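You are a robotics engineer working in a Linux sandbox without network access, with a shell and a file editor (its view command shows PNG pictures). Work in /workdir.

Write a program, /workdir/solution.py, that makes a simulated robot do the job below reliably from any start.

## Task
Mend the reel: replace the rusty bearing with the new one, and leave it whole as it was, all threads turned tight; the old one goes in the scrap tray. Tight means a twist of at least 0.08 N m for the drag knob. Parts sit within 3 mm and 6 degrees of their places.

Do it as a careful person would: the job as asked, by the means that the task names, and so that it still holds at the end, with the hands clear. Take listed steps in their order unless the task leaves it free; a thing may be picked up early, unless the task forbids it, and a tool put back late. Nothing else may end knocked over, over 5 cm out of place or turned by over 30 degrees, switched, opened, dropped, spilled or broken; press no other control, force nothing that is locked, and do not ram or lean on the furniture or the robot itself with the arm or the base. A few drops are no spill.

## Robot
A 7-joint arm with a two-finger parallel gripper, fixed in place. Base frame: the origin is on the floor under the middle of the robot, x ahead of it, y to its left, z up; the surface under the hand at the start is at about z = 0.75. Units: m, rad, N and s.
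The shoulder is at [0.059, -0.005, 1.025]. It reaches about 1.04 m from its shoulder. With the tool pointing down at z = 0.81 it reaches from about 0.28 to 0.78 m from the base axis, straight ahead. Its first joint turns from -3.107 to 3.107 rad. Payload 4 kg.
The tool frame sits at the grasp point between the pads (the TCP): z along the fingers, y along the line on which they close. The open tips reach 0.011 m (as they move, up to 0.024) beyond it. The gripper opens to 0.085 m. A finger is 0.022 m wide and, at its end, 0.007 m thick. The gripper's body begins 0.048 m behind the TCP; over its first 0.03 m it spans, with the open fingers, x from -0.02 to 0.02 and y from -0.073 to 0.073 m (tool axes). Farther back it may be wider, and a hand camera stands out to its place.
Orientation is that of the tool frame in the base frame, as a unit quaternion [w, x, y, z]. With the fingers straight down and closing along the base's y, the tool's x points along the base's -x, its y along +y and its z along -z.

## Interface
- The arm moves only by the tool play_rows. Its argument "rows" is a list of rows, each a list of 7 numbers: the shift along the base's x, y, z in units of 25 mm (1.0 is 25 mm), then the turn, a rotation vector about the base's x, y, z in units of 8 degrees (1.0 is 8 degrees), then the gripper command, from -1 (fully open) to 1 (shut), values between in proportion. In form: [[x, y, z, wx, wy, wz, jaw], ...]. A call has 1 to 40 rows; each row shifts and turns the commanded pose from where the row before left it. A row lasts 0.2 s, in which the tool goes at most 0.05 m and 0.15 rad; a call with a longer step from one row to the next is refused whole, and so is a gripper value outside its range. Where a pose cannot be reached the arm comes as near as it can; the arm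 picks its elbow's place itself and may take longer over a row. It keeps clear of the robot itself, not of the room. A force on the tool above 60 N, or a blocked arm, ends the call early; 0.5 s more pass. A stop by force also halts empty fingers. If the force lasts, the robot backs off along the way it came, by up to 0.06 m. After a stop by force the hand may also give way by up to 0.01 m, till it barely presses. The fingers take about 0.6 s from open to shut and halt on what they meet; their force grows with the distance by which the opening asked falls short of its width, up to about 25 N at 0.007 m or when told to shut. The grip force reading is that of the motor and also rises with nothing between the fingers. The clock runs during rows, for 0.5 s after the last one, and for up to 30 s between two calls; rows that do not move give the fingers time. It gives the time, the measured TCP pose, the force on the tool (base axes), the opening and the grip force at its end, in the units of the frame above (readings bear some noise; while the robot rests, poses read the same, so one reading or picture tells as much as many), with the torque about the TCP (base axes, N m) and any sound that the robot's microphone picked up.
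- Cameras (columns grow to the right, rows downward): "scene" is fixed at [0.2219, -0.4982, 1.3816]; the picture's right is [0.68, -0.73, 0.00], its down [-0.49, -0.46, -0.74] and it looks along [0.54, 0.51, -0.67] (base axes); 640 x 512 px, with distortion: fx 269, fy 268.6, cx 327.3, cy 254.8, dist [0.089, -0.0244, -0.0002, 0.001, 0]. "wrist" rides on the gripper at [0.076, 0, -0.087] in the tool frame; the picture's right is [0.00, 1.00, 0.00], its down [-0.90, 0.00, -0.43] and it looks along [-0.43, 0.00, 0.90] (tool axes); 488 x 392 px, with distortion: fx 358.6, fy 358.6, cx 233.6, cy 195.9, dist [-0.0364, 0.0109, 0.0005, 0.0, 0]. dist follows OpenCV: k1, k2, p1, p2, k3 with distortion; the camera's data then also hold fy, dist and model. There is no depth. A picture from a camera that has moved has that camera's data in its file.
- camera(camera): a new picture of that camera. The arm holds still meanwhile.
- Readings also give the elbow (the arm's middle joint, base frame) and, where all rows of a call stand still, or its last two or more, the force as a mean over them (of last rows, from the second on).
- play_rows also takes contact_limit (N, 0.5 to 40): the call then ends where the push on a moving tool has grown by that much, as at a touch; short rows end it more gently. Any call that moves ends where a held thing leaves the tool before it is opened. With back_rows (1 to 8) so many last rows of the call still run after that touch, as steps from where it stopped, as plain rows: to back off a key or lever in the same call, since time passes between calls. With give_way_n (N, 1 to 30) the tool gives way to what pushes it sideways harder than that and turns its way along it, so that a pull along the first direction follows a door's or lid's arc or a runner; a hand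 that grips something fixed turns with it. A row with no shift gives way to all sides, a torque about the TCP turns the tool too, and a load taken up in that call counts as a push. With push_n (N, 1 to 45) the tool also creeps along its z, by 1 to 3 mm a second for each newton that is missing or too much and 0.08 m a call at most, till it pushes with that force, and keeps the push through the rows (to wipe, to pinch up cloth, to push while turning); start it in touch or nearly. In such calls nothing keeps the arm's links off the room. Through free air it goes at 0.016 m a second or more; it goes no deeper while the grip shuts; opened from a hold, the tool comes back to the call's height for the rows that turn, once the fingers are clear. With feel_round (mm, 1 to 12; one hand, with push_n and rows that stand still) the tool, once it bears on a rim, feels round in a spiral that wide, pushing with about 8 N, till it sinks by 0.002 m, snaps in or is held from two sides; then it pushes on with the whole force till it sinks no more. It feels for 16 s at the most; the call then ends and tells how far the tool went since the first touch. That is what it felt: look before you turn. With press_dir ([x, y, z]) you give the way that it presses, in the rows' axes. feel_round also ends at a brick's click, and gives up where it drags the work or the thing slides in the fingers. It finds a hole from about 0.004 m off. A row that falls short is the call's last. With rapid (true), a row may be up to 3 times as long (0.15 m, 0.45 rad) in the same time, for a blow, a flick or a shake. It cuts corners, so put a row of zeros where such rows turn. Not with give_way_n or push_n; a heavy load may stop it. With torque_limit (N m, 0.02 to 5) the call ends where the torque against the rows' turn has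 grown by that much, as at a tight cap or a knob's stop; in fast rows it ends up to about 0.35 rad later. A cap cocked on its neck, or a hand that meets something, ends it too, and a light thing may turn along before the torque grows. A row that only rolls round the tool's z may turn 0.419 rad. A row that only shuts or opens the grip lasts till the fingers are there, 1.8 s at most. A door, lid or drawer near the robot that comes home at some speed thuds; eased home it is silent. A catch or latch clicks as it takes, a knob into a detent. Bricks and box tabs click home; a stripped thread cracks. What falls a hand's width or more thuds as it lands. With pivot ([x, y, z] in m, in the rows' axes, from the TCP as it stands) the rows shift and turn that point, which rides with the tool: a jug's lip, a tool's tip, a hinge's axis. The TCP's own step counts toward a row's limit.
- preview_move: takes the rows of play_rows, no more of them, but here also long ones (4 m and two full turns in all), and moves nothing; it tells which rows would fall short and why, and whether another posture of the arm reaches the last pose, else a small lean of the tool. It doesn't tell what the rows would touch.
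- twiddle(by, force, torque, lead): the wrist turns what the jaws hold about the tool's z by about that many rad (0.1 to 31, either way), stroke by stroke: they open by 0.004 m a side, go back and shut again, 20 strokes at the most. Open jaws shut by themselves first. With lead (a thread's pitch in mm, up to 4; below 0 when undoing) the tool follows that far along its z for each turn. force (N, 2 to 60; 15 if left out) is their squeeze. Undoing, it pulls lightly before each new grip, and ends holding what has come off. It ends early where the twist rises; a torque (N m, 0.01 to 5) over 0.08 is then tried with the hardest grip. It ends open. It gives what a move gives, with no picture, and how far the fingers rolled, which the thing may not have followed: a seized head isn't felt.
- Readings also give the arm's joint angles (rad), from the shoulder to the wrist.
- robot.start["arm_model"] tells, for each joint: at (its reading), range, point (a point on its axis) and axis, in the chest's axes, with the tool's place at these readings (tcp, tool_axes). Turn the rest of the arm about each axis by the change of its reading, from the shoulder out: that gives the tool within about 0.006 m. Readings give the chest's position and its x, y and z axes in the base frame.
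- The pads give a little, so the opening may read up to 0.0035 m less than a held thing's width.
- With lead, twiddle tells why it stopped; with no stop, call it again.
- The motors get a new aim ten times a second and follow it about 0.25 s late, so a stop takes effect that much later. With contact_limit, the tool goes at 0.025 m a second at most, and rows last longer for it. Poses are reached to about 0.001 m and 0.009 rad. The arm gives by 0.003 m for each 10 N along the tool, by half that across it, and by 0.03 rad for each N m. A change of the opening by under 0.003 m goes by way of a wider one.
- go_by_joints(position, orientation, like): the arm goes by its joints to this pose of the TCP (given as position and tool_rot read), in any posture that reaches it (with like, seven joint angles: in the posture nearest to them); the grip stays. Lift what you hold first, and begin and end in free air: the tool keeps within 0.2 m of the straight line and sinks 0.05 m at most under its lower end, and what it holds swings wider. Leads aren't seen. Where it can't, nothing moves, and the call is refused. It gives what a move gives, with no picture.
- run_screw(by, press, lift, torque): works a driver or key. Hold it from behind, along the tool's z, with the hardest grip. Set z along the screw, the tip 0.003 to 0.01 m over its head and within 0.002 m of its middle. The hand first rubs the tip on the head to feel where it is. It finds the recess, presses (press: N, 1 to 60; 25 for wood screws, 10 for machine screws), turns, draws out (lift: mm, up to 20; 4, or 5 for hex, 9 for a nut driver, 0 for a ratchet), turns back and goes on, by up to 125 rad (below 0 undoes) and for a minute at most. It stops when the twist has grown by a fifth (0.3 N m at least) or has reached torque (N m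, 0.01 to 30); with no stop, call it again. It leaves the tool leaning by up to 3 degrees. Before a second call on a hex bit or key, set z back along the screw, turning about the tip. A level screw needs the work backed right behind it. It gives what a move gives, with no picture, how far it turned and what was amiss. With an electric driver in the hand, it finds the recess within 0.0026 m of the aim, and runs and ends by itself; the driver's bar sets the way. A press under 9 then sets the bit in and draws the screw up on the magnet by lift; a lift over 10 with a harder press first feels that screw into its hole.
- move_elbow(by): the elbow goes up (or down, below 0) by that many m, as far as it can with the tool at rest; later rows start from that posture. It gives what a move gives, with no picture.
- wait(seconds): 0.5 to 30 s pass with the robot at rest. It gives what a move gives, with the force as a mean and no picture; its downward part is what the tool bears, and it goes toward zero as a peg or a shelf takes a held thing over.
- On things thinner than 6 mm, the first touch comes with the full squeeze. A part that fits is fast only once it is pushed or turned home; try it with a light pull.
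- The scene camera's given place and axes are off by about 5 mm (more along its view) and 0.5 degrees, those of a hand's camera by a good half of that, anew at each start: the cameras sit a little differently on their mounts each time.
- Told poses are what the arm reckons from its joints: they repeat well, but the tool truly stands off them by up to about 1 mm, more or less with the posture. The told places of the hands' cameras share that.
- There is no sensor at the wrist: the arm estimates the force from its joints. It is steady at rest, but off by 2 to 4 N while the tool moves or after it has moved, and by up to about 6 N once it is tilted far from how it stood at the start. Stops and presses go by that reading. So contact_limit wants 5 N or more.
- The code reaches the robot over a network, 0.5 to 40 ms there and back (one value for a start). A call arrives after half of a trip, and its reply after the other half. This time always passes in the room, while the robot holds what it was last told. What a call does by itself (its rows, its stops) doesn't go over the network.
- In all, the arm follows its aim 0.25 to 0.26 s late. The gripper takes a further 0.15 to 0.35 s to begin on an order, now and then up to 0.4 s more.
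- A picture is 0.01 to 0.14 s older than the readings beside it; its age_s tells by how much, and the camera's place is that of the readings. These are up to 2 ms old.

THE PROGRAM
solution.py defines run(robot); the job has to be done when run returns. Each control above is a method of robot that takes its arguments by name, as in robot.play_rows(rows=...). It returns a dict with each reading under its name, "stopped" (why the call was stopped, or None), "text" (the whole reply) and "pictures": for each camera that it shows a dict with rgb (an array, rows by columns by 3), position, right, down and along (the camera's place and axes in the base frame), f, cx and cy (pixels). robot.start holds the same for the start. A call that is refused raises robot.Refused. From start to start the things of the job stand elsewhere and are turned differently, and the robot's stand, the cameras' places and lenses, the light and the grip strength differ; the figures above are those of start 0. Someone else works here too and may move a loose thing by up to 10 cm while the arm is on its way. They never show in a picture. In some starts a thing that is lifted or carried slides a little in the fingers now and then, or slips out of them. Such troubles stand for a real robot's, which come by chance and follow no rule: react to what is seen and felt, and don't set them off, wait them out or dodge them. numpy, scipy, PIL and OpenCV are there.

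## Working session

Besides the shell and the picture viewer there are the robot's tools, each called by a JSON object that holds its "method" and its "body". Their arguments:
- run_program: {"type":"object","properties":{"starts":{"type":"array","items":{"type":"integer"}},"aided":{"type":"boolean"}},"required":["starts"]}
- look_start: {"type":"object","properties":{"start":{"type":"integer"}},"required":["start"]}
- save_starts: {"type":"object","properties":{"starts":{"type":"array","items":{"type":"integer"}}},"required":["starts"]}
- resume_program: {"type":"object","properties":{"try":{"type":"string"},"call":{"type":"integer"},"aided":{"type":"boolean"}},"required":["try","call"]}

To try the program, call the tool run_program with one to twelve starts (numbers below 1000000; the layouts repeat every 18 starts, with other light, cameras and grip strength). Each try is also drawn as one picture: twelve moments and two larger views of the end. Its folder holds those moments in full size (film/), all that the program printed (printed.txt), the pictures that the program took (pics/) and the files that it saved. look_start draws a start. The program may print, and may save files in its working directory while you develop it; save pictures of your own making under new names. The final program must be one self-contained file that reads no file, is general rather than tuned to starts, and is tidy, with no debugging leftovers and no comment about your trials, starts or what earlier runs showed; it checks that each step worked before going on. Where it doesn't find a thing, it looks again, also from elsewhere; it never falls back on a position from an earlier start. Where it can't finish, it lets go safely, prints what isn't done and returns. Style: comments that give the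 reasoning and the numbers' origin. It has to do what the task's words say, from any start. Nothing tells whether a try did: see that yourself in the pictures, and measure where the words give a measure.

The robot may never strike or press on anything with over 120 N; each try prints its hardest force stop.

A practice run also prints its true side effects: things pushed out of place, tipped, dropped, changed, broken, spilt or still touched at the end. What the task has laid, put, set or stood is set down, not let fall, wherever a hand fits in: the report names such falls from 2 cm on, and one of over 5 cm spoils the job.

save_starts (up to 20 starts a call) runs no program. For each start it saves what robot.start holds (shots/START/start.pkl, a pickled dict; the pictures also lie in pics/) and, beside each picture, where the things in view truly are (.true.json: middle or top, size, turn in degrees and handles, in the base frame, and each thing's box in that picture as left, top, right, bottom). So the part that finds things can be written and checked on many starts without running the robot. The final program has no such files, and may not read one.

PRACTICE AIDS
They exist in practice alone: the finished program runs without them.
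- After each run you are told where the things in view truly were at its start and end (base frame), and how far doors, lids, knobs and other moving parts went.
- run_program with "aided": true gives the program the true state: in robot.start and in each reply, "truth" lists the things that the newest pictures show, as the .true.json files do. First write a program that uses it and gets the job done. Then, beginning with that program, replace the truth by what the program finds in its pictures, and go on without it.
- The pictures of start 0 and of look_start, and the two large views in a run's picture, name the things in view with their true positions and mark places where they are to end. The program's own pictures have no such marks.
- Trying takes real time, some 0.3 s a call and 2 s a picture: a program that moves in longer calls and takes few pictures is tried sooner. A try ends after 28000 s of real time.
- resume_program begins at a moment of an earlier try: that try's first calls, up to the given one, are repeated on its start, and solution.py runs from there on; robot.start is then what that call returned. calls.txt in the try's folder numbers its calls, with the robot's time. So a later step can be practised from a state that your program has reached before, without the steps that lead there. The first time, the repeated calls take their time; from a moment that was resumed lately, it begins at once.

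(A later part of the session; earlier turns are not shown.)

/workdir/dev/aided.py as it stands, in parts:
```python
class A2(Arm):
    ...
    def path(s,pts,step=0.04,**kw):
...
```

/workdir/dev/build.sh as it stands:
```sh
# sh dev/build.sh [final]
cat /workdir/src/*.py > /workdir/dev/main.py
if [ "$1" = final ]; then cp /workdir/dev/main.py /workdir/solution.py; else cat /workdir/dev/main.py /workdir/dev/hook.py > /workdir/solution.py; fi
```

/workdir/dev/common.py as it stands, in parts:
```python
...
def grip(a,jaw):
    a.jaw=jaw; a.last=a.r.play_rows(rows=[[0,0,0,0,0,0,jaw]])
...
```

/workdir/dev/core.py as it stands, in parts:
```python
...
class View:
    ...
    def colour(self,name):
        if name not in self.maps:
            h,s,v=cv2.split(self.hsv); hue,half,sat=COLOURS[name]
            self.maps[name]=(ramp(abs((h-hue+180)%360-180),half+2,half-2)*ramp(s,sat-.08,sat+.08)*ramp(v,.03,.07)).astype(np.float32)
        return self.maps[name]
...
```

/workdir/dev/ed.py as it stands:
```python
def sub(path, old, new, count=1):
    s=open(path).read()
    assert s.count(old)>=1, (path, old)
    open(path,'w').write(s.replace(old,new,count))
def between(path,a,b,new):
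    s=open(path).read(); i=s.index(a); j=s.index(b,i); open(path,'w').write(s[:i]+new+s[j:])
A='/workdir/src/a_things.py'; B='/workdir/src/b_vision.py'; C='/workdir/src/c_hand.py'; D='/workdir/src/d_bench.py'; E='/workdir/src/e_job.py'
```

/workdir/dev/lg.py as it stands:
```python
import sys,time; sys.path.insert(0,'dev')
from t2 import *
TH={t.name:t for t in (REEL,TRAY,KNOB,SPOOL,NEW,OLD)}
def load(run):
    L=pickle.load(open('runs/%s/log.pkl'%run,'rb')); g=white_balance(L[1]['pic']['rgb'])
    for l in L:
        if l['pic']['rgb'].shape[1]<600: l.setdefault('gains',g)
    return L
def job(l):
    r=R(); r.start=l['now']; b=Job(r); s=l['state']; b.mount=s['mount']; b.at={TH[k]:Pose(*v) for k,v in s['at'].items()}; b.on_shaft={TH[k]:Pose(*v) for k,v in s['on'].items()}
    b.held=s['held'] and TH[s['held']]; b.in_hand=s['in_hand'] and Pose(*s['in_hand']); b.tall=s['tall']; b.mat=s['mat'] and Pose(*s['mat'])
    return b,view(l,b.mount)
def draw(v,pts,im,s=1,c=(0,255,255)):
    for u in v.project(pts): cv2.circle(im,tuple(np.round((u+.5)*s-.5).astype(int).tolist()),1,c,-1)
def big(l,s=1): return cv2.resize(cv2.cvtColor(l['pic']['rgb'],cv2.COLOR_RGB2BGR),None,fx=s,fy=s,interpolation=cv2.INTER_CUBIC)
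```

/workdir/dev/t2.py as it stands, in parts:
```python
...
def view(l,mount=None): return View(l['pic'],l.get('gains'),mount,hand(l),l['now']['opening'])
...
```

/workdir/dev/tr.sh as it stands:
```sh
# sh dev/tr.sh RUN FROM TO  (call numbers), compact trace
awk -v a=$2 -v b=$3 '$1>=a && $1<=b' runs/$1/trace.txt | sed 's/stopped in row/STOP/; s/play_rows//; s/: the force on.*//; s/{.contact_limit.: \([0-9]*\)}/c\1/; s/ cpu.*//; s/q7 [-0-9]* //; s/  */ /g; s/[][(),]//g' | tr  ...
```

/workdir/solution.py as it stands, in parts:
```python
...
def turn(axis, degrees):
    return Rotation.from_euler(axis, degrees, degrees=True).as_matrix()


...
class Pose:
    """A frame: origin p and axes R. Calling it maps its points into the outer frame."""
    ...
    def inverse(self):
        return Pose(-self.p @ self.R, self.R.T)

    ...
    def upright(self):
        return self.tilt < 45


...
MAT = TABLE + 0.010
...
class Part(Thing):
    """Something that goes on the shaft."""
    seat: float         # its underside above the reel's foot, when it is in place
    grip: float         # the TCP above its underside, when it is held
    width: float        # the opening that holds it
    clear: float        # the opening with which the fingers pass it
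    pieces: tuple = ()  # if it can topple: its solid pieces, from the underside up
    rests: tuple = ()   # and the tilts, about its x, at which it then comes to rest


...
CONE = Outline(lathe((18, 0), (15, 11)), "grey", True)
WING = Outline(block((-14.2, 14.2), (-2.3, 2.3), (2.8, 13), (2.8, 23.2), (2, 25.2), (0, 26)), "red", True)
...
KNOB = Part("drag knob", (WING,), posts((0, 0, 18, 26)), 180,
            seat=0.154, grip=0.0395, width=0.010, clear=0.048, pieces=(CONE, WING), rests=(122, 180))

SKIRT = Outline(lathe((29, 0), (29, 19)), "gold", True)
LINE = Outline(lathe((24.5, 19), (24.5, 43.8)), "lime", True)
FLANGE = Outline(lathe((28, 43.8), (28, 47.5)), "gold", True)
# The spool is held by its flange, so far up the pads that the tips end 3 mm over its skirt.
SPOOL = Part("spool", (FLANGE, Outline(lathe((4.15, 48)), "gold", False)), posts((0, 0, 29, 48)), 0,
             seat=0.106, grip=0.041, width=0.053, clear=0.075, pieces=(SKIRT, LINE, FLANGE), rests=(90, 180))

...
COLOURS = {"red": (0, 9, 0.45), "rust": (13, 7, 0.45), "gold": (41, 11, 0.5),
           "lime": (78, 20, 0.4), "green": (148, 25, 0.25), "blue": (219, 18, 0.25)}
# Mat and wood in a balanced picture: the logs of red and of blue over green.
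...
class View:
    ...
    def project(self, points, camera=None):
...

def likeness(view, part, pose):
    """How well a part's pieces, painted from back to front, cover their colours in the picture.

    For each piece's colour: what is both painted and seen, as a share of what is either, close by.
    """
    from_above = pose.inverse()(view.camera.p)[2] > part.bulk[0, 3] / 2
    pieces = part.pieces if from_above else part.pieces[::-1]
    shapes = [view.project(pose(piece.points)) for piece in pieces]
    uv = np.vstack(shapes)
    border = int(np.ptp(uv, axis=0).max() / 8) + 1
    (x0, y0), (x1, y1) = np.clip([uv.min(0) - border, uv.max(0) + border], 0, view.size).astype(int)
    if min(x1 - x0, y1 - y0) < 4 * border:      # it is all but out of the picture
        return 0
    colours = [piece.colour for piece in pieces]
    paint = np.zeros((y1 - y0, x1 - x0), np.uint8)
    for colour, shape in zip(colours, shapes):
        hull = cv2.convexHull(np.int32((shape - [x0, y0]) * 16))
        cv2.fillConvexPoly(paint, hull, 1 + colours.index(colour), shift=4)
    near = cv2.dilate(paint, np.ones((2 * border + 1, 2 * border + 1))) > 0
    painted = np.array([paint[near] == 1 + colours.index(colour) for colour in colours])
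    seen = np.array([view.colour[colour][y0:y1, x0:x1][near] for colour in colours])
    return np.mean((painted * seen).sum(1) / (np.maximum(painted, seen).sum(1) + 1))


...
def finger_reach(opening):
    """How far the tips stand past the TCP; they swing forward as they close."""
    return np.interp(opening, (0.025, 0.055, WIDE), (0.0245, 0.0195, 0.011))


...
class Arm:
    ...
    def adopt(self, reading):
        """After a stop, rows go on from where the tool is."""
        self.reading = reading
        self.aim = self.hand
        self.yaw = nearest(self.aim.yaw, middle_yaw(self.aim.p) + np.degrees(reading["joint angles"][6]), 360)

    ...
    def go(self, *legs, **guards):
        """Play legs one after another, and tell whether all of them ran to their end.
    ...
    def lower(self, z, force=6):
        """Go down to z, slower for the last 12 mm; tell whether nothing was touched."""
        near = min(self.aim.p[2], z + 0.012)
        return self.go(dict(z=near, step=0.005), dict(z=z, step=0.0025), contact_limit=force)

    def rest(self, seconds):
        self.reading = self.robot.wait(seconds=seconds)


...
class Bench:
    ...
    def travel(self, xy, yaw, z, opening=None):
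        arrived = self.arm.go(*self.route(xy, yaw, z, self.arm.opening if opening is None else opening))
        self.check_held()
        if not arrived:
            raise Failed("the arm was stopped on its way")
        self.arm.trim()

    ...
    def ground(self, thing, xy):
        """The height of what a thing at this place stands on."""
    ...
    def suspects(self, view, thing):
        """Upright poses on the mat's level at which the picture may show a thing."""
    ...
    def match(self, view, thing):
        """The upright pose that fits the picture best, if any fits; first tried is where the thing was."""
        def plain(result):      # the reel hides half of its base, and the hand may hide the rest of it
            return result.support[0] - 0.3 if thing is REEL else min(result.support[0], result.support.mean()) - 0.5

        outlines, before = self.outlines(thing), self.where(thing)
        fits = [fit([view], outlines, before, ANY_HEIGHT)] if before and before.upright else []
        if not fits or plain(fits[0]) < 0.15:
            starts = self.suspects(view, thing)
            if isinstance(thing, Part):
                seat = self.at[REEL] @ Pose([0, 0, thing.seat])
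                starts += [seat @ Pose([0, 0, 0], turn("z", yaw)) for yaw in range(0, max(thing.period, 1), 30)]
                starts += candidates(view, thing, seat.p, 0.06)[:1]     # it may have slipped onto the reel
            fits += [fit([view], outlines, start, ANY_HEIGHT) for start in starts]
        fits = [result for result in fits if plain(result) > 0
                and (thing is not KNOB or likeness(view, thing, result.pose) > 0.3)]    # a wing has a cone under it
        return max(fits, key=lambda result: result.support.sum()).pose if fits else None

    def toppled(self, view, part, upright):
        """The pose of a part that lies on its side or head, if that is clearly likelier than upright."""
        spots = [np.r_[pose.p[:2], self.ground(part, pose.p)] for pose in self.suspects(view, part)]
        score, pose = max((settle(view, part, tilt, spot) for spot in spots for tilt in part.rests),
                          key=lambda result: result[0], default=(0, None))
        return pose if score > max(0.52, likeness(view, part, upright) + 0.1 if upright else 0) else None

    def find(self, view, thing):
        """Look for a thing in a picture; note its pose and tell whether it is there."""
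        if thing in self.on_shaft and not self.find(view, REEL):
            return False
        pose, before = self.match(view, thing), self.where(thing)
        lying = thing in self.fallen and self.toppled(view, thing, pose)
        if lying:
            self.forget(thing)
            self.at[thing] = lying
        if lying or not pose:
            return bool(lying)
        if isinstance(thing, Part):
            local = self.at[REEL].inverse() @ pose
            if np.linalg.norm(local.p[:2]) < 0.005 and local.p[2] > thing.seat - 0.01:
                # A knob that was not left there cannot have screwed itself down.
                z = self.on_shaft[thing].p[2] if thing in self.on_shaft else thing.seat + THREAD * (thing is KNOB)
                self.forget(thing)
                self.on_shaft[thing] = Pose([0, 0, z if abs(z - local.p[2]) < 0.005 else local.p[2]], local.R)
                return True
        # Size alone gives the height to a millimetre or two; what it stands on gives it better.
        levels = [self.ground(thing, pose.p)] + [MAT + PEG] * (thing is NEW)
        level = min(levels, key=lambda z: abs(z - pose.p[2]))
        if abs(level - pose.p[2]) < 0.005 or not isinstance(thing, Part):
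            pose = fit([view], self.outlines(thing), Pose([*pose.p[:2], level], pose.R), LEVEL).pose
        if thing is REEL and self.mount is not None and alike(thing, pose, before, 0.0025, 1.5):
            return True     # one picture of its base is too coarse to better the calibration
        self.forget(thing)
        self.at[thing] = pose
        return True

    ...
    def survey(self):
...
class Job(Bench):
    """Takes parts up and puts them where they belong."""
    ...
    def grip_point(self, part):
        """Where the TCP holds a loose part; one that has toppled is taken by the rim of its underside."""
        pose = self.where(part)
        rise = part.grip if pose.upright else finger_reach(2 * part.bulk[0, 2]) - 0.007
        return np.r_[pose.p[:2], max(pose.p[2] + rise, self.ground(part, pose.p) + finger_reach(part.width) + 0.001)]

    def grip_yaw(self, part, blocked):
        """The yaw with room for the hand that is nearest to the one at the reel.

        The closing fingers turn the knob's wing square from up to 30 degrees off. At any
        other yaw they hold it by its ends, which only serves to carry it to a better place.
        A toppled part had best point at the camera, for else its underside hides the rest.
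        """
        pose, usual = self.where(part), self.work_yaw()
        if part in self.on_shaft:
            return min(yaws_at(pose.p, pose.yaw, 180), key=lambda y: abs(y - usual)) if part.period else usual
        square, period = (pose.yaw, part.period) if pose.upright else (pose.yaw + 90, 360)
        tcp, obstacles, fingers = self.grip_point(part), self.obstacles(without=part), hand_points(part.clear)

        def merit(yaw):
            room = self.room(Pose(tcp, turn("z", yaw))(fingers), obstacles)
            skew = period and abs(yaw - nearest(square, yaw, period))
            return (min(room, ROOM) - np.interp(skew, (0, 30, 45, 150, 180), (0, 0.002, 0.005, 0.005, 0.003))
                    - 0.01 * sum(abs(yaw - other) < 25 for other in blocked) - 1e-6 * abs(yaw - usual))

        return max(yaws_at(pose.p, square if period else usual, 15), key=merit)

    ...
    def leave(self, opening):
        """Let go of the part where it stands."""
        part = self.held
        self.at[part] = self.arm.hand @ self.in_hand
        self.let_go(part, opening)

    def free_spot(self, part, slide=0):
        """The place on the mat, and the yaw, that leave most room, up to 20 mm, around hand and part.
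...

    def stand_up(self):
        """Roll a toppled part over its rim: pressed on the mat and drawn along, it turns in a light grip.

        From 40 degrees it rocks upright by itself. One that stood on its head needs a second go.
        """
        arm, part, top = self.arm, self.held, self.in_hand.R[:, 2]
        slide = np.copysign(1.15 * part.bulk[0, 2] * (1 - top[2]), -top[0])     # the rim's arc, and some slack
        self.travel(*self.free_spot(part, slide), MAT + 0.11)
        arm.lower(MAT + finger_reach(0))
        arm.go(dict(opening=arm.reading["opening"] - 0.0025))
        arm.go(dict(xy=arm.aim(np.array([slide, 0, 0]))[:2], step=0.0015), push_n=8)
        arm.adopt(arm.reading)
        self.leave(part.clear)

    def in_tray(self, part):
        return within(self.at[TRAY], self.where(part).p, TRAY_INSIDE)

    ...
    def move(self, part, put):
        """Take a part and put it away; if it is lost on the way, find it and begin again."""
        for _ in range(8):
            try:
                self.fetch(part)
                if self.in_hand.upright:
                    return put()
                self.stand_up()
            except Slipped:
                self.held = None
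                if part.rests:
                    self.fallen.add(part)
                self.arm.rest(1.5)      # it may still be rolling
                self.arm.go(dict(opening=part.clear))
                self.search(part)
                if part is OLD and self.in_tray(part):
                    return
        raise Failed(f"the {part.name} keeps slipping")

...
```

```bash
cd /workdir && sh dev/tr.sh 035_start130 14 69 "picture\|TRUE\|RAISED\|EVENT\|wait\|move:spool"
```

```text
 14 237.4 find spool at 421.9 -294.1 807.5 yaw 3.0 tilt 180 err -1.1 -0.1 -0.5 true 0.423 -0.294 0.784 -161.0 180
 15 243.3 travel 25 p 422.4 -295.0 880.5 yaw 123.0 F 1.4 -0.1 -0.4 Tz -0.14 o 0.0753 
 16 243.3 find spool at 421.4 -294.2 807.5 yaw 3.0 tilt 180 err -1.6 -0.2 -0.5 true 0.423 -0.294 0.784 -161.0 180
 17 245.2 travel 4 p 421.1 -295.2 879.5 yaw 123.0 F 0.6 0.1 -0.7 Tz -0.01 o 0.0753 
 18 248.9 reach_for:spool 16 c6 p 421.2 -295.0 819.3 yaw 123.0 F 0.5 -1.2 0.7 Tz 0.02 o 0.0753 
 19 250.7 close_on:spool 1 p 420.9 -294.9 819.7 yaw 123.1 F 1.0 -0.7 0.9 Tz -0.04 o 0.056 
 20 253.0 fetch:spool 9 c8 p 421.5 -294.8 835.8 yaw 123.1 F 1.4 -0.8 -0.8 Tz -0.14 o 0.056 
 21 259.2 travel 12 p 504.6 -220.6 868.9 yaw 179.8 F 0.5 -0.8 -0.7 Tz -0.01 o 0.056 
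 22 262.4 stand_up 21 c6 p 504.7 -220.4 820.0 yaw 180.2 F -0.9 1.2 1.1 Tz 0.03 o 0.056 STOP 13
 23 263.6 stand_up 1 p 504.7 -220.4 820.0 yaw 180.2 F -0.7 1.1 0.3 Tz 0.08 o 0.056 
 24 270.4 stand_up 40 {push_n: 8} p 459.0 -220.5 792.3 yaw 180.2 F 0.2 -1.4 -0.1 Tz -0.1 o 0.0535 STOP 31: the held thing left the tool; the
 27 275.8 travel 8 p 458.8 -220.4 1000.2 yaw 180.3 F 0.7 -1.1 -0.5 Tz -0.03 o 0.0756 
 28 275.8 find spool at 482.0 -220.0 760.0 yaw 1.9 tilt 0 err 2.0 0.0 0.0 true 0.48 -0.22 0.784 -105.0 180
 29 280.4 travel 15 p 481.9 -219.6 860.8 yaw 270.0 F 1.0 -1.4 -0.6 Tz -0.02 o 0.0756 
 30 280.4 find spool at 451.3 -230.7 807.5 yaw 3.0 tilt 180 err 0.3 -0.7 -0.5 true 0.451 -0.23 0.784 -105.0 180
 31 286.7 travel 27 p 451.3 -232.1 879.4 yaw 93.0 F 0.2 -1.3 0.8 Tz -0.06 o 0.0756 
 32 286.7 find spool at 451.4 -230.8 807.5 yaw 0.0 tilt 180 err 0.4 -0.8 -0.5 true 0.451 -0.23 0.784 -105.0 180
 33 288.6 travel 4 p 450.9 -232.1 878.9 yaw 89.9 F 0.2 -0.6 0.5 Tz -0.04 o 0.0756 
 34 292.3 reach_for:spool 16 c6 p 450.8 -231.6 818.7 yaw 89.9 F -0.6 0.5 0.2 Tz 0.1 o 0.0756 
 35 294.1 close_on:spool 1 p 451.0 -231.6 818.9 yaw 89.9 F -0.4 0.4 0.6 Tz 0.05 o 0.056 
 36 296.2 fetch:spool 8 c8 p 451.0 -231.7 834.3 yaw 89.9 F 0.9 -0.5 -1.4 Tz -0.17 o 0.056 
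 37 302.2 travel 14 p 503.9 -221.3 869.6 yaw 179.9 F 0.6 -2.5 0.4 Tz 0.05 o 0.056 
 38 305.4 stand_up 21 c6 p 502.7 -220.6 818.9 yaw 179.9 F 0.5 -0.9 1.0 Tz 0.07 o 0.056 STOP 13
 39 306.7 stand_up 1 p 503.8 -221.0 818.7 yaw 179.9 F 0.2 -1.9 0.7 Tz 0.02 o 0.056 
 40 315.2 stand_up 40 {push_n: 8} p 444.7 -221.2 808.4 yaw 180.2 F 1.4 0.1 5.6 Tz -0.11 o 0.056 
 41 317.2 stand_up 5 {push_n: 8} p 434.8 -221.3 800.9 yaw 180.2 F 0.3 -1.8 0.1 Tz 0.05 o 0.0535 STOP 5: the held thing left the tool; the co
 44 322.5 travel 7 p 435.1 -220.9 1000.2 yaw 180.2 F -0.7 -0.8 0.3 Tz -0.12 o 0.0756 
 45 322.5 find spool at 456.8 -220.9 760.0 yaw 2.2 tilt 0 err 0.8 0.1 0.0 true 0.456 -0.221 0.784 -16.0 180
 46 327.1 travel 15 p 456.4 -220.4 860.9 yaw 269.8 F -0.1 -2.2 0.7 Tz -0.05 o 0.0756 
 47 327.1 find spool at 454.8 -221.3 807.5 yaw 0.0 tilt 180 err -1.2 -0.3 -0.5 true 0.456 -0.221 0.784 -16.0 180
 48 333.4 travel 27 p 454.0 -221.0 878.9 yaw 90.2 F 0.1 0.5 -0.2 Tz -0.08 o 0.0756 
 49 337.2 reach_for:spool 16 c6 p 454.5 -220.7 818.5 yaw 90.2 F 0.2 -1.1 1.2 Tz -0.02 o 0.0756 
 50 338.8 close_on:spool 1 p 454.0 -221.1 818.7 yaw 90.2 F 0.3 -1.2 0.6 Tz -0.08 o 0.056 
 51 340.9 fetch:spool 8 c8 p 454.3 -221.1 833.9 yaw 90.2 F -0.4 -0.5 -2.1 Tz -0.2 o 0.056 
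 52 347.3 travel 14 p 432.0 -219.7 869.4 yaw 179.8 F 0.6 -0.2 -1.1 Tz -0.05 o 0.056 
 53 350.5 stand_up 21 c6 p 432.5 -219.9 818.8 yaw 180.3 F 0.2 -0.8 0.3 Tz 0.0 o 0.056 STOP 13
 54 351.7 stand_up 1 p 432.5 -219.9 818.8 yaw 180.3 F 0.4 -0.9 0.2 Tz 0.04 o 0.056 
 55 359.0 stand_up 40 {push_n: 8} p 480.9 -220.1 792.4 yaw 180.5 F 1.4 -1.0 -0.1 Tz -0.13 o 0.0636 STOP 34: the held thing left the tool; th
 58 364.5 travel 8 p 480.8 -219.5 1000.0 yaw 180.3 F 0.2 0.4 -0.1 Tz -0.09 o 0.0753 
 59 364.5 find spool at 451.9 -221.2 807.5 yaw 0.0 tilt 180 err -2.1 -1.2 -0.5 true 0.454 -0.22 0.784 75.0 180
 60 369.2 travel 16 p 452.7 -220.8 878.4 yaw 89.8 F 0.2 -1.4 -0.7 Tz -0.08 o 0.0753 
 61 369.2 find spool at 453.8 -220.0 807.5 yaw 3.0 tilt 180 err -0.2 -0.0 -0.5 true 0.454 -0.22 0.784 75.0 180
 62 371.6 travel 4 p 453.8 -220.1 878.9 yaw 93.1 F 1.2 -0.8 -0.7 Tz -0.06 o 0.0753 
 63 375.3 reach_for:spool 16 c6 p 453.9 -220.1 818.9 yaw 93.1 F -0.2 -0.4 0.0 Tz 0.0 o 0.0753 
 64 377.1 close_on:spool 1 p 453.8 -220.2 819.1 yaw 93.1 F -0.5 -0.5 0.2 Tz -0.02 o 0.0568 
 65 379.2 fetch:spool 8 c8 p 454.3 -219.8 835.2 yaw 93.0 F 0.8 -1.8 -1.1 Tz -0.18 o 0.0568 
 66 385.8 travel 14 p 504.1 -220.3 869.8 yaw 179.9 F -1.3 0.3 -1.4 Tz -0.12 o 0.0568 
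 67 389.0 stand_up 21 c6 p 503.9 -219.9 818.9 yaw 179.8 F 0.2 -0.2 1.7 Tz 0.05 o 0.0568 STOP 13
 68 390.2 stand_up 1 p 503.9 -219.9 818.9 yaw 179.8 F 0.4 -0.2 1.2 Tz 0.06 o 0.0568 
 69 396.4 stand_up 40 {push_n: 8} p 462.5 -219.6 799.7 yaw 179.8 F 0.5 -0.8 0.2 Tz -0.05 o 0.0543 STOP 29: the held thing left the tool; the
```

```bash
cd /workdir && grep -H "left the tool" runs/0*/trace.txt | grep -v "EVENT\|forced\|stand_up\|^runs/035" | cut -c6-170; echo; sh dev/tr.sh 016_start5 130 137; grep -l "left the tool" runs/0*/printed.txt | tr '\n' ' '
```

```text
014_start0/trace.txt:324 657.6    travel play_rows 7  p 534.6 -227.7 1051.1 yaw 270.2 q7 101 F 0.0 -0.1 -2.5 Tz -0.02 o 0.0 heard: thud, thud, thud | stopped in row 
016_start5/trace.txt: 69 154.4    touch_down play_rows 12 {'contact_limit': 6} p 604.2 -219.4 834.8 yaw 180.3 q7 15 F 2.6 2.1 -0.4 Tz -0.11 o 0.0 stopped in row 3: t
016_start5/trace.txt:133 262.1    travel play_rows 11  p 550.8 -270.9 982.6 yaw 269.6 q7 109 F 1.1 0.6 -1.3 Tz 0.0 o 0.0 stopped in row 7: the held thing left the to
020_start112/trace.txt: 80 174.7    fetch:spool play_rows 14 {'contact_limit': 10} p 524.8 -371.6 948.3 yaw 269.5 q7 99 F 0.3 -1.0 2.2 Tz 0.05 o 0.0 stopped in row 1
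031_start131/trace.txt:119 329.0    travel play_rows 39  p 521.8 -358.7 895.2 yaw 150.5 lean 0 q -0.7 0.8 -0.1 1.2 0.1 1.2 0.1 q7 5 F -0.5 0.2 2.3 Tz 0.08 o 0.0 hear
031_start133/trace.txt:159 324.8    travel play_rows 11  p 453.3 -163.3 991.7 yaw 270.2 q7 70 F 1.0 -1.3 -0.8 Tz 0.0 o 0.0 stopped in row 7: the held thing left the 
031_start136/trace.txt:122 291.6    touch_down play_rows 21 {'contact_limit': 6} p 531.3 -380.4 838.1 yaw 269.6 q7 107 F 1.6 -0.3 0.1 Tz -0.02 o 0.0 stopped in row 1
034_start139/trace.txt:132 270.4    fetch:spool play_rows 34 {'contact_limit': 8} p 625.0 -370.0 952.6 yaw 270.2 q7 112 F 0.2 0.2 1.1 Tz -0.16 o 0.0 stopped in row 2

130 257.1 picture 28 move:spool/fetch:spool/reach_for:spool
130 257.1 find spool at 542.8 -258.4 760.0 yaw -98.5 err -0.1 -1.4 -0.0 true 0.543 -0.257 0.784 -90.0 0
131 258.9 close_on:spool 1 p 542.2 -258.2 801.2 yaw 269.8 F 2.9 1.4 0.7 Tz 0.03 o 0.0528 
132 260.2 fetch:spool 4 c10 p 542.3 -258.0 817.6 yaw 269.8 F 1.1 1.4 -2.6 Tz -0.23 o 0.0528 
133 262.1 travel 11 p 550.8 -270.9 982.6 yaw 269.6 F 1.1 0.6 -1.3 Tz 0.0 o 0.0 STOP 7: the held thing left the tool; the commanded pose is n
133 262.1 EVENT move:spool/refit/approach:reel/travel 550.8 -270.9 982.6 STOP 7: the held thing left the tool; the commanded pose is now the
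133 262.1 RAISED Slipped move:spool/refit/approach:reel/travel
134 264.2 move:spool wait 0 {seconds: 1.5} p 551.4 -269.7 982.8 yaw 269.7 F 1.7 0.5 -0.1 Tz 0.06 o 0.0 
135 265.9 move:spool 2 p 551.5 -269.7 982.8 yaw 269.7 F 1.4 0.2 0.7 Tz 0.05 o 0.0752 
136 267.1 travel 3 p 551.6 -269.6 1000.4 yaw 269.8 F 1.7 1.1 0.5 Tz -0.05 o 0.0752 
137 267.1 picture 29 move:spool/search:spool
137 267.1 find spool at 544.8 -261.1 760.0 yaw 1.4 err -0.2 -0.1 0.0 true 0.545 -0.261 0.784 -88.0 0
runs/012_start1/printed.txt runs/014_start0/printed.txt runs/016_start5/printed.txt runs/020_start112/printed.txt runs/031_start131/printed.txt runs/031_start133/printed.txt runs/031_start134/printed.txt runs/031_start136/printed.txt runs/034_start137/printed.txt runs/034_start139/printed.txt runs/035_start130/printed.txt 
```

```bash
cd /workdir && sh dev/tr.sh 031_start133 157 164; grep -A3 "left the tool" runs/031_start134/printed.txt runs/012_start1/printed.txt | cut -c1-220 | head -20; sh dev/tr.sh 016_start5 66 73
```

```text
157 320.7 close_on:spool 1 p 448.4 -155.2 801.2 yaw 269.9 F 0.6 -0.1 3.4 Tz 0.18 o 0.0548 
158 323.0 fetch:spool 9 c8 p 448.5 -155.2 817.8 yaw 269.9 F -0.1 1.3 -1.9 Tz 0.09 o 0.0548 
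159 324.8 travel 11 p 453.3 -163.3 991.7 yaw 270.2 F 1.0 -1.3 -0.8 Tz 0.0 o 0.0 STOP 7: the held thing left the tool; the commanded pose is 
159 324.8 EVENT move:spool/refit/approach:reel/travel 453.3 -163.3 991.7 STOP 7: the held thing left the tool; the commanded pose is now the
159 324.8 RAISED Slipped move:spool/refit/approach:reel/travel
160 326.8 move:spool wait 0 {seconds: 1.5} p 453.6 -161.5 992.7 yaw 270.2 F 2.0 0.2 0.4 Tz -0.03 o 0.0 
161 328.5 move:spool 2 p 453.3 -161.8 992.4 yaw 270.2 F 0.7 -0.7 -0.3 Tz 0.1 o 0.0755 
162 329.6 travel 3 p 453.3 -162.2 1001.2 yaw 270.2 F 0.7 0.1 0.8 Tz 0.04 o 0.0755 
163 329.6 picture 34 move:spool/search:spool
163 329.6 TRUE MOVE reel spool 0.449 -0.154 0.784 0.473 -0.155 0.784 -92.0 0
163 329.6 find spool at 472.7 -155.4 760.0 yaw -0.6 tilt 0 err -0.3 -0.4 0.0 true 0.473 -0.155 0.784 -92.0 0
164 332.1 travel 7 p 472.2 -154.2 861.3 yaw 270.1 F 1.7 -0.5 -0.2 Tz 0.01 o 0.0755 
runs/031_start134/printed.txt:143 293.9 EVENT move:spool/refit/approach:reel/travel 500.6 -259.7 985.0 ['stopped in row 7: the held thing left the tool; the commanded pose is now the measured one', 'stopped: (forced) lef
runs/031_start134/printed.txt-147 298.8 LANDED reel spool -69.8 110.5 24.0 tilt 0
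runs/031_start134/printed.txt-The reel is mended, and the rusty bearing lies in the tray.
runs/031_start134/printed.txt-223 473.2 end, cpu 30
--
runs/012_start1/printed.txt:ENDED      t=210.8 p=[0.4864, -0.3138, 0.9729] yaw=12.7 F=[-1.0, -1.8, 1.6] T=[0.34, -0.03, 0.0] o=0.0 g=19.8 stopped in row 7: the held thing left the tool; the commanded pose is now the meas
runs/012_start1/printed.txt-LOST drag knob time_s: 210.8
runs/012_start1/printed.txt-position: [0.4864, -0.3138, 0.9729]
runs/012_start1/printed.txt-tool_rot: [0.0, -0.111, 0.994, -0.003]
--
runs/012_start1/printed.txt:stopped in row 7: the held thing left the tool; the commanded pose is now the measured one
runs/012_start1/printed.txt-{'name': 'drag knob', 'centre': [0.489, -0.316, 0.773], 'size': [0.036, 0.034, 0.026], 'yaw': 12.0, 'tilt': 0, 'foot_top_z': [0.76, 0.786]}
runs/012_start1/printed.txt-{'name': 'drag knob', 'centre': [0.489, -0.316, 0.773], 'size': [0.036, 0.034, 0.026], 'yaw': 12.0, 'tilt': 0, 'foot_top_z': [0.76, 0.786]}
runs/012_start1/printed.txt-   held0 drag knob drag knob in hand [ 0.6 -0.5 26.8] tilt 1 o 0.01
--
runs/012_start1/printed.txt:do 2       t=260.0 p=[0.5767, -0.3687, 0.9692] yaw=165.8 F=[-1.0, -0.1, 0.7] T=[0.24, 0.03, -0.05] o=0.0 g=22.4 stopped in row 6: the held thing left the tool; the commanded pose is now the me
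runs/012_start1/printed.txt:do 4       t=269.7 p=[0.5757, -0.3696, 0.9691] yaw=160.8 F=[0.3, -1.2, -0.9] T=[0.22, 0.22, 0.04] o=0.0 g=23.0 stopped in row 2: the held thing left the tool; the commanded pose is now the mea
runs/012_start1/printed.txt:do 8       t=296.8 p=[0.5748, -0.3708, 0.9683] yaw=81.2 F=[-0.7, -1.8, 1.2] T=[0.12, 0.24, -0.07] o=0.0 g=20.0 stopped in row 5: the held thing left the tool; the commanded pose is now the mea
runs/012_start1/printed.txt-do 9       t=300.3 p=[0.5751, -0.3705, 0.9684] yaw=-58.2 F=[0.8, -0.6, 0.8] T=[0.06, 0.22, 0.01] o=0.0 g=20.2 out of reach, approached as far as the arm can: row 7 (row 7: joint 7 at its end (
runs/012_start1/printed.txt-do 10      t=301.7 p=[0.5752, -0.3704, 0.9684] yaw=-58.7 F=[-0.3, -0.2, 0.7] T=[0.08, -0.02, -0.06] o=0.0 g=20.2 out of reach, approached as far as the arm can: row 1 (row 1: joint 7 at its en
 66 147.1 fetch:drag 1 c10 p 624.7 -370.4 971.4 yaw 269.8 F -1.2 2.4 -1.5 Tz 0.01 o 0.0099 
 67 153.3 travel 17 p 604.1 -219.2 834.9 yaw 180.3 F 1.9 0.1 1.1 Tz 0.0 o 0.0067 
 68 153.3 picture 7 move:drag/park
 68 153.3 feel drag knob -0.4 0.0 -39.2 true 0.1 0.6 -73.9 0
 69 154.4 touch_down 12 c6 p 604.2 -219.4 834.8 yaw 180.3 F 2.6 2.1 -0.4 Tz -0.11 o 0.0 STOP 3: the held thing left the tool; the commanded 
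 69 154.4 EVENT move:drag/park/touch_down 604.2 -219.4 834.8 STOP 3: the held thing left the tool; the commanded pose is now the measured on
 69 154.4 RAISED Slipped move:drag/park/touch_down
 70 156.5 move:drag wait 0 {seconds: 1.5} p 604.2 -219.5 834.6 yaw 180.3 F 1.9 2.4 0.7 Tz -0.08 o 0.0 
 71 157.8 move:drag 2 p 604.1 -219.5 834.6 yaw 180.3 F 1.8 1.9 0.9 Tz -0.06 o 0.0483 
 72 159.7 travel 7 p 604.1 -219.1 999.3 yaw 180.3 F 0.0 1.9 0.0 Tz 0.04 o 0.0483 
 73 159.7 picture 8 move:drag/search:drag
 73 159.7 find drag knob at 604.2 -220.2 760.0 yaw 0.0 err 0.2 -0.2 0.0 true 0.604 -0.22 0.773 -180.0 0
```

```bash
cd /workdir && python3 - <<'EOF'
import sys; sys.path.insert(0,'dev')
from ed import *
sub(A,'''    pieces: tuple = ()  # if it can topple: its solid pieces, from the underside up
    rests: tuple = ()   # and the tilts, about its x, at which it then comes to rest
''','')
sub(A,'''width=0.010, clear=0.048, pieces=(CONE, WING), rests=(122, 180))
''','''width=0.010, clear=0.048)
TOPPLED = (122, 180)    # the tilts, about its x, at which the knob lies on its side and on its head
''')
between(A,'SKIRT = Outline','FLANGE = ','')
sub(A,", pieces=(SKIRT, LINE, FLANGE), rests=(90, 180))",")")
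sub(B,'''           "lime": (78, 20, 0.4), "green"''','''           "green"''')
s=open(B).read(); i=s.index('def likeness(')
open(B,'w').write(s[:i]+'''def knob_likeness(view, pose):
    """How well the knob's cone and wing, painted from back to front, cover their colours in the picture.

    For each colour: what is both painted and seen, as a share of what is either, close by.
    """
    from_above = pose.inverse()(view.camera.p)[2] > CONE.points[:, 2].max()
    pieces = (CONE, WING) if from_above else (WING, CONE)
    shapes = [view.project(pose(piece.points)) for piece in pieces]
    uv = np.vstack(shapes)
    border = int(np.ptp(uv, axis=0).max() / 8) + 1
    (x0, y0), (x1, y1) = np.clip([uv.min(0) - border, uv.max(0) + border], 0, view.size).astype(int)
    if min(x1 - x0, y1 - y0) < 4 * border:      # it is all but out of the picture
        return 0
    paint = np.zeros((y1 - y0, x1 - x0), np.uint8)
    for label, shape in enumerate(shapes, 1):
        cv2.fillConvexPoly(paint, cv2.convexHull(np.int32((shape - [x0, y0]) * 16)), label, shift=4)
    near = cv2.dilate(paint, np.ones((2 * border + 1, 2 * border + 1))) > 0
    painted = paint[near] == [[1], [2]]
    seen = np.array([view.colour[piece.colour][y0:y1, x0:x1][near] for piece in pieces])
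    return np.mean((painted * seen).sum(1) / (np.maximum(painted, seen).sum(1) + 1))


def settle_knob(view, tilt, around):
    """The likeliest pose of the knob if it rests at this tilt around a point."""
    points = np.vstack([CONE.points, WING.points])

    def pose(x):
        R = turn("ZX", [x[2], tilt])
        return Pose(around + [*(x[:2] - R[:2] @ points.mean(0)), -(points @ R[2]).min()], R)

    def score(x):
        return knob_likeness(view, pose(x))

    steps = np.diag([0.001, 0.001, 3])
    x = np.zeros(3)
    for size in (8, 8, 8, 4, 4, 4, 2, 2, 2, 1, 1, 1):
        if size == 8:
            x = max((np.r_[x[:2], yaw] for yaw in range(0, 360, 30)), key=score)
        x = max([x, *(x + size * steps), *(x - size * steps)], key=score)
    return pose(x)
''')
sub(D,"likeness(view, thing, result.pose) > 0.3)]    # a wing has a cone under it","knob_likeness(view, result.pose) > 0.3)]  # a wing has a cone under it")
between(D,"    def toppled(self","    def find(self",'''    def toppled_knob(self, view, upright):
        """The pose of the knob on its side or head, if that is clearly likelier than upright."""
        spots = [np.r_[pose.p[:2], self.ground(KNOB, pose.p)] for pose in self.suspects(view, KNOB)]
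        poses = [settle_knob(view, tilt, spot) for spot in spots for tilt in TOPPLED]
        least = max(0.52, knob_likeness(view, upright) + 0.1 if upright else 0)     # the tray reaches 0.45
        return max((pose for pose in poses if knob_likeness(view, pose) > least),
                   key=lambda pose: knob_likeness(view, pose), default=None)

''')
sub(D,"lying = thing in self.fallen and self.toppled(view, thing, pose)","lying = thing is KNOB and thing in self.fallen and self.toppled_knob(view, pose)")
sub(E,'''                if part.rests:
                    self.fallen.add(part)
''','''                self.fallen.add(part)
''')
sub(E,'''        """Where the TCP holds a loose part; one that has toppled is taken by the rim of its underside."""''','''        """Where the TCP holds a part. A toppled knob is taken by its rim, 7 mm from the pads' ends."""''')
sub(E,"A toppled part had best point at the camera, for else its underside hides the rest.","A toppled knob had best point at the camera, for else its cone hides its wing.")
between(E,"    def stand_up(self","    def in_tray(",'''    def stand_up(self):
        """Roll the toppled knob over its rim: pressed on the mat and drawn along, it turns in a light grip.

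        From 40 degrees it rocks upright by itself. If it stood on its head, it takes a second go.
        """
        arm, top = self.arm, self.in_hand.R[:, 2]
        slide = np.copysign(1.15 * KNOB.bulk[0, 2] * (1 - top[2]), -top[0])     # the rim's arc, and some slack
        self.travel(*self.free_spot(KNOB, slide), MAT + 0.08)
        arm.lower(MAT + finger_reach(0))
        arm.go(dict(opening=arm.reading["opening"] - 0.0035))
        arm.go(dict(xy=arm.aim(np.array([slide, 0, 0]))[:2], step=0.0015), push_n=8)
        arm.adopt(arm.reading)
        self.leave(KNOB.clear)

''')
EOF
cat > dev/exp_knob.py <<'EOF'

DROP = 0
def _run(robot):
    job = Job(robot); job.on_shaft.pop(KNOB); job.fallen.add(KNOB)
    job.survey(); job.move(KNOB, job.park); print("parked")
EOF
sh dev/build.sh; python3 dev/t18.py 'runs/031_start13[167]' 1 16 | tail -1;  cat dev/exp_knob.py >> solution.py
```

```text
Counter({('drag knob', 'right'): 19, ('drag knob', 'none'): 11})
```

{"method": "resume_program", "body": {"try": "034_start163", "call": 71, "aided": true}}

```text
start 163: the program ran to its end; ended at 197 s after 18 calls; force stops 0; side effects: none; picture: runs/036_start163/film.png
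truly, at the start (base frame, m): new bearing middle [0.61, -0.235, 0.771], turned -90.0 degrees; reel spool middle [0.575, -0.37, 0.89], turned -90.0 degrees; drag knob middle [0.575, -0.37, 0.927], turned -90.0 degrees; scrap tray top [0.51, -0.505, 0.764], turned -90.0 degrees
truly, at the end (base frame, m): new bearing middle [0.61, -0.235, 0.771], turned -90.0 degrees; reel spool middle [0.576, -0.37, 0.89], turned -90.0 degrees; drag knob middle [0.515, -0.517, 0.775], turned -152.0 degrees; scrap tray top [0.51, -0.505, 0.764], turned -90.0 degrees; scrap tray middle [0.51, -0.505, 0.768], turned -90.0 degrees; fishing reel middle [0.589, -0.366, 0.842], turned -90.0 degrees; reel work board middle [0.565, -0.37, 0.761], turned -90.0 degrees; leaflet middle [0.596, -0.779, 0.883], turned -88.0 degrees; battery lid middle [0.8, -0.384, 0.778], turned to -0.0 degrees (shut 0.0, open 120.0); fish scale middle [0.855, -0.385, 0.764], turned -91.0 degrees; mouse pad middle [0.91, -0.544, 0.751], turned -90.0 degrees
truly, parts that move: scale hook turns from -100 (shut) to 100 (open) degrees: -0.1 at the start, -0.1 to -0.1 on the way, -0.1 at the end; battery lid turns from 0 (shut) to 120 (open) degrees: -0 at the start, -0 to -0 on the way, -0 at the end; scale power button slides from 0 (shut) to 2 (open) mm: -0 at the start, -0 to -0 on the way, -0 at the end; scale zero button slides from 0 (shut) to 2 (open) mm: -0 at the start, -0 to -0 on the way, -0 at the end; scale unit button slides from 0 (shut) to 2 (open) mm: -0 at the start, -0 to -0 on the way, -0 at the end; link pack lid turns from 0 (shut) to 170 (open) degrees: -0 at the start, -0 to -0 on the way, -0 at the end; scale ring turns from -100 (shut) to 100 (open) degrees: 15.1 at the start,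 15.1 to 15.1 on the way, 15.1 at the end; load stem slides from -1 (shut) to 6 (open) mm: -0 at the start, -0 to -0 on the way, -0 at the end
 18 197.2 RAISED Failed there is no free way to the next place move:drag/fetch:drag/reach_for:drag/approach:drag/travel
line 960, in fetch
    self.reach_for(part)
    ~~~~~~~~~~~~~~^^^^^^
  File "solution.py", line 1306, in g
    r = f(self, *a, **k)
  File "solution.py", line 924, in reach_for
    self.approach(part, plan, part.clear)
    ~~~~~~~~~~~~~^^^^^^^^^^^^^^^^^^^^^^^^
  File "solution.py", line 1306, in g
    r = f(self, *a, **k)
  File "solution.py", line 783, in approach
    self.travel(*plan(), opening)
    ~~~~~~~~~~~^^^^^^^^^^^^^^^^^^
  File "solution.py", line 1306, in g
    r = f(self, *a, **k)
  File "solution.py", line 626, in travel
    arrived = self.arm.go(*self.route(xy, yaw, z, self.arm.opening if opening is None else opening))
                           ~~~~~~~~~~^^^^^^^^^^^^^^^^^^^^^^^^^^^^^^^^^^^^^^^^^^^^^^^^^^^^^^^^^^^^^^
  File "solution.py", line 623, in route
    raise Failed("there is no free way to the next place")
<run_path>.Failed: there is no free way to the next place

 18 197.2 end, cpu 10
```

{"method": "resume_program", "body": {"try": "034_start162", "call": 111, "aided": true}}

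```text
start 162: the program ran to its end; ended at 289 s after 23 calls; force stops 0; side effects: none; picture: runs/037_start162/film.png
truly, at the start (base frame, m): new bearing middle [0.66, -0.135, 0.771], turned -90.0 degrees; reel spool middle [0.625, -0.27, 0.89], turned -90.0 degrees; drag knob middle [0.625, -0.27, 0.927], turned -90.0 degrees; scrap tray top [0.56, -0.405, 0.764], turned -90.0 degrees
truly, at the end (base frame, m): new bearing middle [0.661, -0.135, 0.771], turned -88.0 degrees; reel spool middle [0.624, -0.27, 0.89], turned -90.0 degrees; drag knob middle [0.561, 0.003, 0.761], turned 169.0 degrees; scrap tray top [0.559, -0.405, 0.764], turned -90.0 degrees; fishing reel middle [0.638, -0.267, 0.842], turned -90.0 degrees; reel work board middle [0.614, -0.27, 0.761], turned -90.0 degrees; scale hook middle [0.781, -0.283, 0.757], turned to -0.1 degrees (shut -100.0, open 100.0); scale ring middle [0.807, -0.284, 0.764], turned to 15.1 degrees (shut -100.0, open 100.0); load stem middle [0.818, -0.284, 0.764], slid to -0.0 (shut -0.001, open 0.006); battery lid catch middle [0.836, -0.299, 0.778], turned to -0.0 degrees (shut 0.0, open 30.0); scrap tray middle [0.559, -0.405, 0.768], turned -90.0 degrees; battery lid middle [0.85, -0.285, 0.778], turned to -0.0 degrees (shut 0.0, open 120.0); treble hook middle [0.859, -0.103, 0.757], turned -179.0 degrees; scale power button middle [0.898, -0.268, 0.78], slid to -0.0 (shut 0.0, open 0.002); scale zero button middle [0.898, -0.285, 0.78], slid to -0.0 (shut 0.0, open 0.002); shad lure middle [0.884, -0.069, 0.757], turned -99.0 degrees
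truly, parts that move: scale hook turns from -100 (shut) to 100 (open) degrees: -0.1 at the start, -0.1 to -0.1 on the way, -0.1 at the end; battery lid turns from 0 (shut) to 120 (open) degrees: -0 at the start, -0 to -0 on the way, -0 at the end; link pack lid turns from 0 (shut) to 170 (open) degrees: -0 at the start, -0 to -0 on the way, -0 at the end; scale power button slides from 0 (shut) to 2 (open) mm: -0 at the start, -0 to -0 on the way, -0 at the end; scale zero button slides from 0 (shut) to 2 (open) mm: -0 at the start, -0 to -0 on the way, -0 at the end; scale ring turns from -100 (shut) to 100 (open) degrees: 15.1 at the start, 15.1 to 15.1 on the way, 15.1 at the end; load stem slides from -1 (shut) to 6 (open) mm: -0 at the start, -0 to -0 on the way, -0 at the end; battery lid catch turns from 0 (shut) to 30 (open) degrees: -0 at the start, -0 to -0 on the way, -0 at the end
 23 288.9 RAISED Failed there is no free way to the next place move:drag/fetch:drag/reach_for:drag/approach:drag/travel
line 960, in fetch
    self.reach_for(part)
    ~~~~~~~~~~~~~~^^^^^^
  File "solution.py", line 1306, in g
    r = f(self, *a, **k)
  File "solution.py", line 924, in reach_for
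    self.approach(part, plan, part.clear)
    ~~~~~~~~~~~~~^^^^^^^^^^^^^^^^^^^^^^^^
  File "solution.py", line 1306, in g
    r = f(self, *a, **k)
  File "solution.py", line 783, in approach
    self.travel(*plan(), opening)
    ~~~~~~~~~~~^^^^^^^^^^^^^^^^^^
  File "solution.py", line 1306, in g
    r = f(self, *a, **k)
  File "solution.py", line 626, in travel
    arrived = self.arm.go(*self.route(xy, yaw, z, self.arm.opening if opening is None else opening))
                           ~~~~~~~~~~^^^^^^^^^^^^^^^^^^^^^^^^^^^^^^^^^^^^^^^^^^^^^^^^^^^^^^^^^^^^^^
  File "solution.py", line 623, in route
    raise Failed("there is no free way to the next place")
<run_path>.Failed: there is no free way to the next place

 23 288.9 end, cpu 13
```

{"method": "resume_program", "body": {"try": "034_start137", "call": 71, "aided": true}}

```text
start 137: the program ran to its end; ended at 467 s after 111 calls; force stops 0; side effects: none; picture: runs/038_start137/film.png
truly, at the start (base frame, m): new bearing middle [0.71, -0.135, 0.771], turned -90.0 degrees; reel spool middle [0.675, -0.27, 0.89], turned -90.0 degrees; drag knob middle [0.675, -0.27, 0.927], turned -90.0 degrees; scrap tray top [0.635, -0.099, 0.764], turned -166.0 degrees
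truly, at the end (base frame, m): reel spool middle [0.676, -0.27, 0.89], turned -90.0 degrees; drag knob middle [0.58, -0.191, 0.773], turned 0.0 degrees; scrap tray top [0.635, -0.099, 0.764], turned -166.0 degrees; scrap tray middle [0.635, -0.099, 0.768], turned -166.0 degrees; fishing reel middle [0.689, -0.266, 0.842], turned -90.0 degrees; reel work board middle [0.665, -0.27, 0.761], turned -90.0 degrees; scale hook middle [0.831, -0.283, 0.757], turned to -0.1 degrees (shut -100.0, open 100.0); battery lid middle [0.9, -0.285, 0.778], turned to -0.0 degrees (shut 0.0, open 120.0); shad lure middle [0.934, -0.069, 0.757], turned -99.0 degrees; fish scale middle [0.955, -0.285, 0.764], turned -91.0 degrees; small link pack middle [0.967, -0.135, 0.754], turned -77.0 degrees; link pack lid middle [1.003, -0.13, 0.76], turned to -0.0 degrees (shut 0.0, open 170.0)
truly, parts that move: scale hook turns from -100 (shut) to 100 (open) degrees: -0.1 at the start, -0.1 to -0.1 on the way, -0.1 at the end; battery lid turns from 0 (shut) to 120 (open) degrees: -0 at the start, -0 to -0 on the way, -0 at the end; link pack lid turns from 0 (shut) to 170 (open) degrees: -0 at the start, -0 to -0 on the way, -0 at the end; scale ring turns from -100 (shut) to 100 (open) degrees: 15.1 at the start, 15.1 to 15.1 on the way, 15.1 at the end; load stem slides from -1 (shut) to 6 (open) mm: -0 at the start, -0 to -0 on the way, -0 at the end; scale power button slides from 0 (shut) to 2 (open) mm: -0 at the start, -0 to -0 on the way, -0 at the end; scale zero button slides from 0 (shut) to 2 (open) mm: -0 at the start, -0 to -0 on the way, -0 at the end; scale unit button slides from 0 (shut) to 2 (open) mm: -0 at the start, -0 to -0 on the way, -0 at the end
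 33 256.0 EVENT move:drag/stand_up 571.6 -275.5 795.1 ['stopped in row 7: the held thing left the tool; the commanded pose is now the measured one']
 33 256.0 RAISED Slipped  move:drag/stand_up
 37 261.5 TRUE MOVE drag knob [0.511, -0.171, 0.761] [0.568, -0.258, 0.771] -126.0 122
 56 325.6 EVENT move:drag/stand_up 572.8 -258.0 783.0 ['stopped in row 19: the held thing left the tool; the commanded pose is now the measured one']
 56 325.6 RAISED Slipped  move:drag/stand_up
 60 330.8 TRUE MOVE drag knob [0.568, -0.258, 0.771] [0.581, -0.298, 0.771] 27.0 122
 70 365.0 EVENT move:drag/stand_up 573.3 -286.6 796.3 ['stopped in row 14: the held thing left the tool; the commanded pose is now the measured one']
 70 365.0 RAISED Slipped  move:drag/stand_up
 74 370.4 TRUE MOVE drag knob [0.581, -0.298, 0.771] [0.578, -0.261, 0.771] 125.0 122
 86 403.5 TRUE MOVE drag knob [0.578, -0.261, 0.771] [0.567, -0.266, 0.771] 165.0 122
 86 403.5 STOOD drag knob seen tilt 122 true 122
 98 434.4 TRUE MOVE drag knob [0.567, -0.266, 0.771] [0.574, -0.299, 0.773] -174.0 0
 98 434.4 STOOD drag knob seen tilt 0 true 0
107 462.8 feel drag knob 3.2 0.0 -46.7 true ('2.1 -0.0 -46.1', 5)
parked
111 467.4 end, cpu 52
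```

{"method": "resume_program", "body": {"try": "031_start137", "call": 75, "aided": true}}

```text
start 137: the program ran to its end; ended at 220 s after 25 calls; force stops 0; side effects: none; picture: runs/039_start137/film.png
truly, at the start (base frame, m): new bearing middle [0.71, -0.135, 0.771], turned -90.0 degrees; reel spool middle [0.675, -0.27, 0.89], turned -90.0 degrees; drag knob middle [0.675, -0.27, 0.927], turned -90.0 degrees; scrap tray top [0.635, -0.099, 0.764], turned -166.0 degrees
truly, at the end (base frame, m): reel spool middle [0.675, -0.27, 0.89], turned -90.0 degrees; drag knob middle [0.593, -0.187, 0.773], turned 0.0 degrees; scrap tray top [0.635, -0.099, 0.764], turned -166.0 degrees; scrap tray middle [0.635, -0.099, 0.768], turned -166.0 degrees; fishing reel middle [0.689, -0.266, 0.842], turned -90.0 degrees; reel work board middle [0.665, -0.27, 0.761], turned -90.0 degrees; scale hook middle [0.831, -0.283, 0.757], turned to -0.1 degrees (shut -100.0, open 100.0); battery lid middle [0.9, -0.285, 0.778], turned to -0.0 degrees (shut 0.0, open 120.0); shad lure middle [0.934, -0.069, 0.757], turned -99.0 degrees; fish scale middle [0.955, -0.285, 0.764], turned -91.0 degrees; small link pack middle [0.967, -0.135, 0.754], turned -77.0 degrees; link pack lid middle [1.003, -0.13, 0.76], turned to -0.0 degrees (shut 0.0, open 170.0)
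truly, parts that move: scale hook turns from -100 (shut) to 100 (open) degrees: -0.1 at the start, -0.1 to -0.1 on the way, -0.1 at the end; battery lid turns from 0 (shut) to 120 (open) degrees: -0 at the start, -0 to -0 on the way, -0 at the end; link pack lid turns from 0 (shut) to 170 (open) degrees: -0 at the start, -0 to -0 on the way, -0 at the end; scale ring turns from -100 (shut) to 100 (open) degrees: 15.1 at the start, 15.1 to 15.1 on the way, 15.1 at the end; load stem slides from -1 (shut) to 6 (open) mm: -0 at the start, -0 to -0 on the way, -0 at the end; scale power button slides from 0 (shut) to 2 (open) mm: -0 at the start, -0 to -0 on the way, -0 at the end; scale zero button slides from 0 (shut) to 2 (open) mm: -0 at the start, -0 to -0 on the way, -0 at the end; scale unit button slides from 0 (shut) to 2 (open) mm: -0 at the start, -0 to -0 on the way, -0 at the end
parked
 25 219.9 end, cpu 10
```

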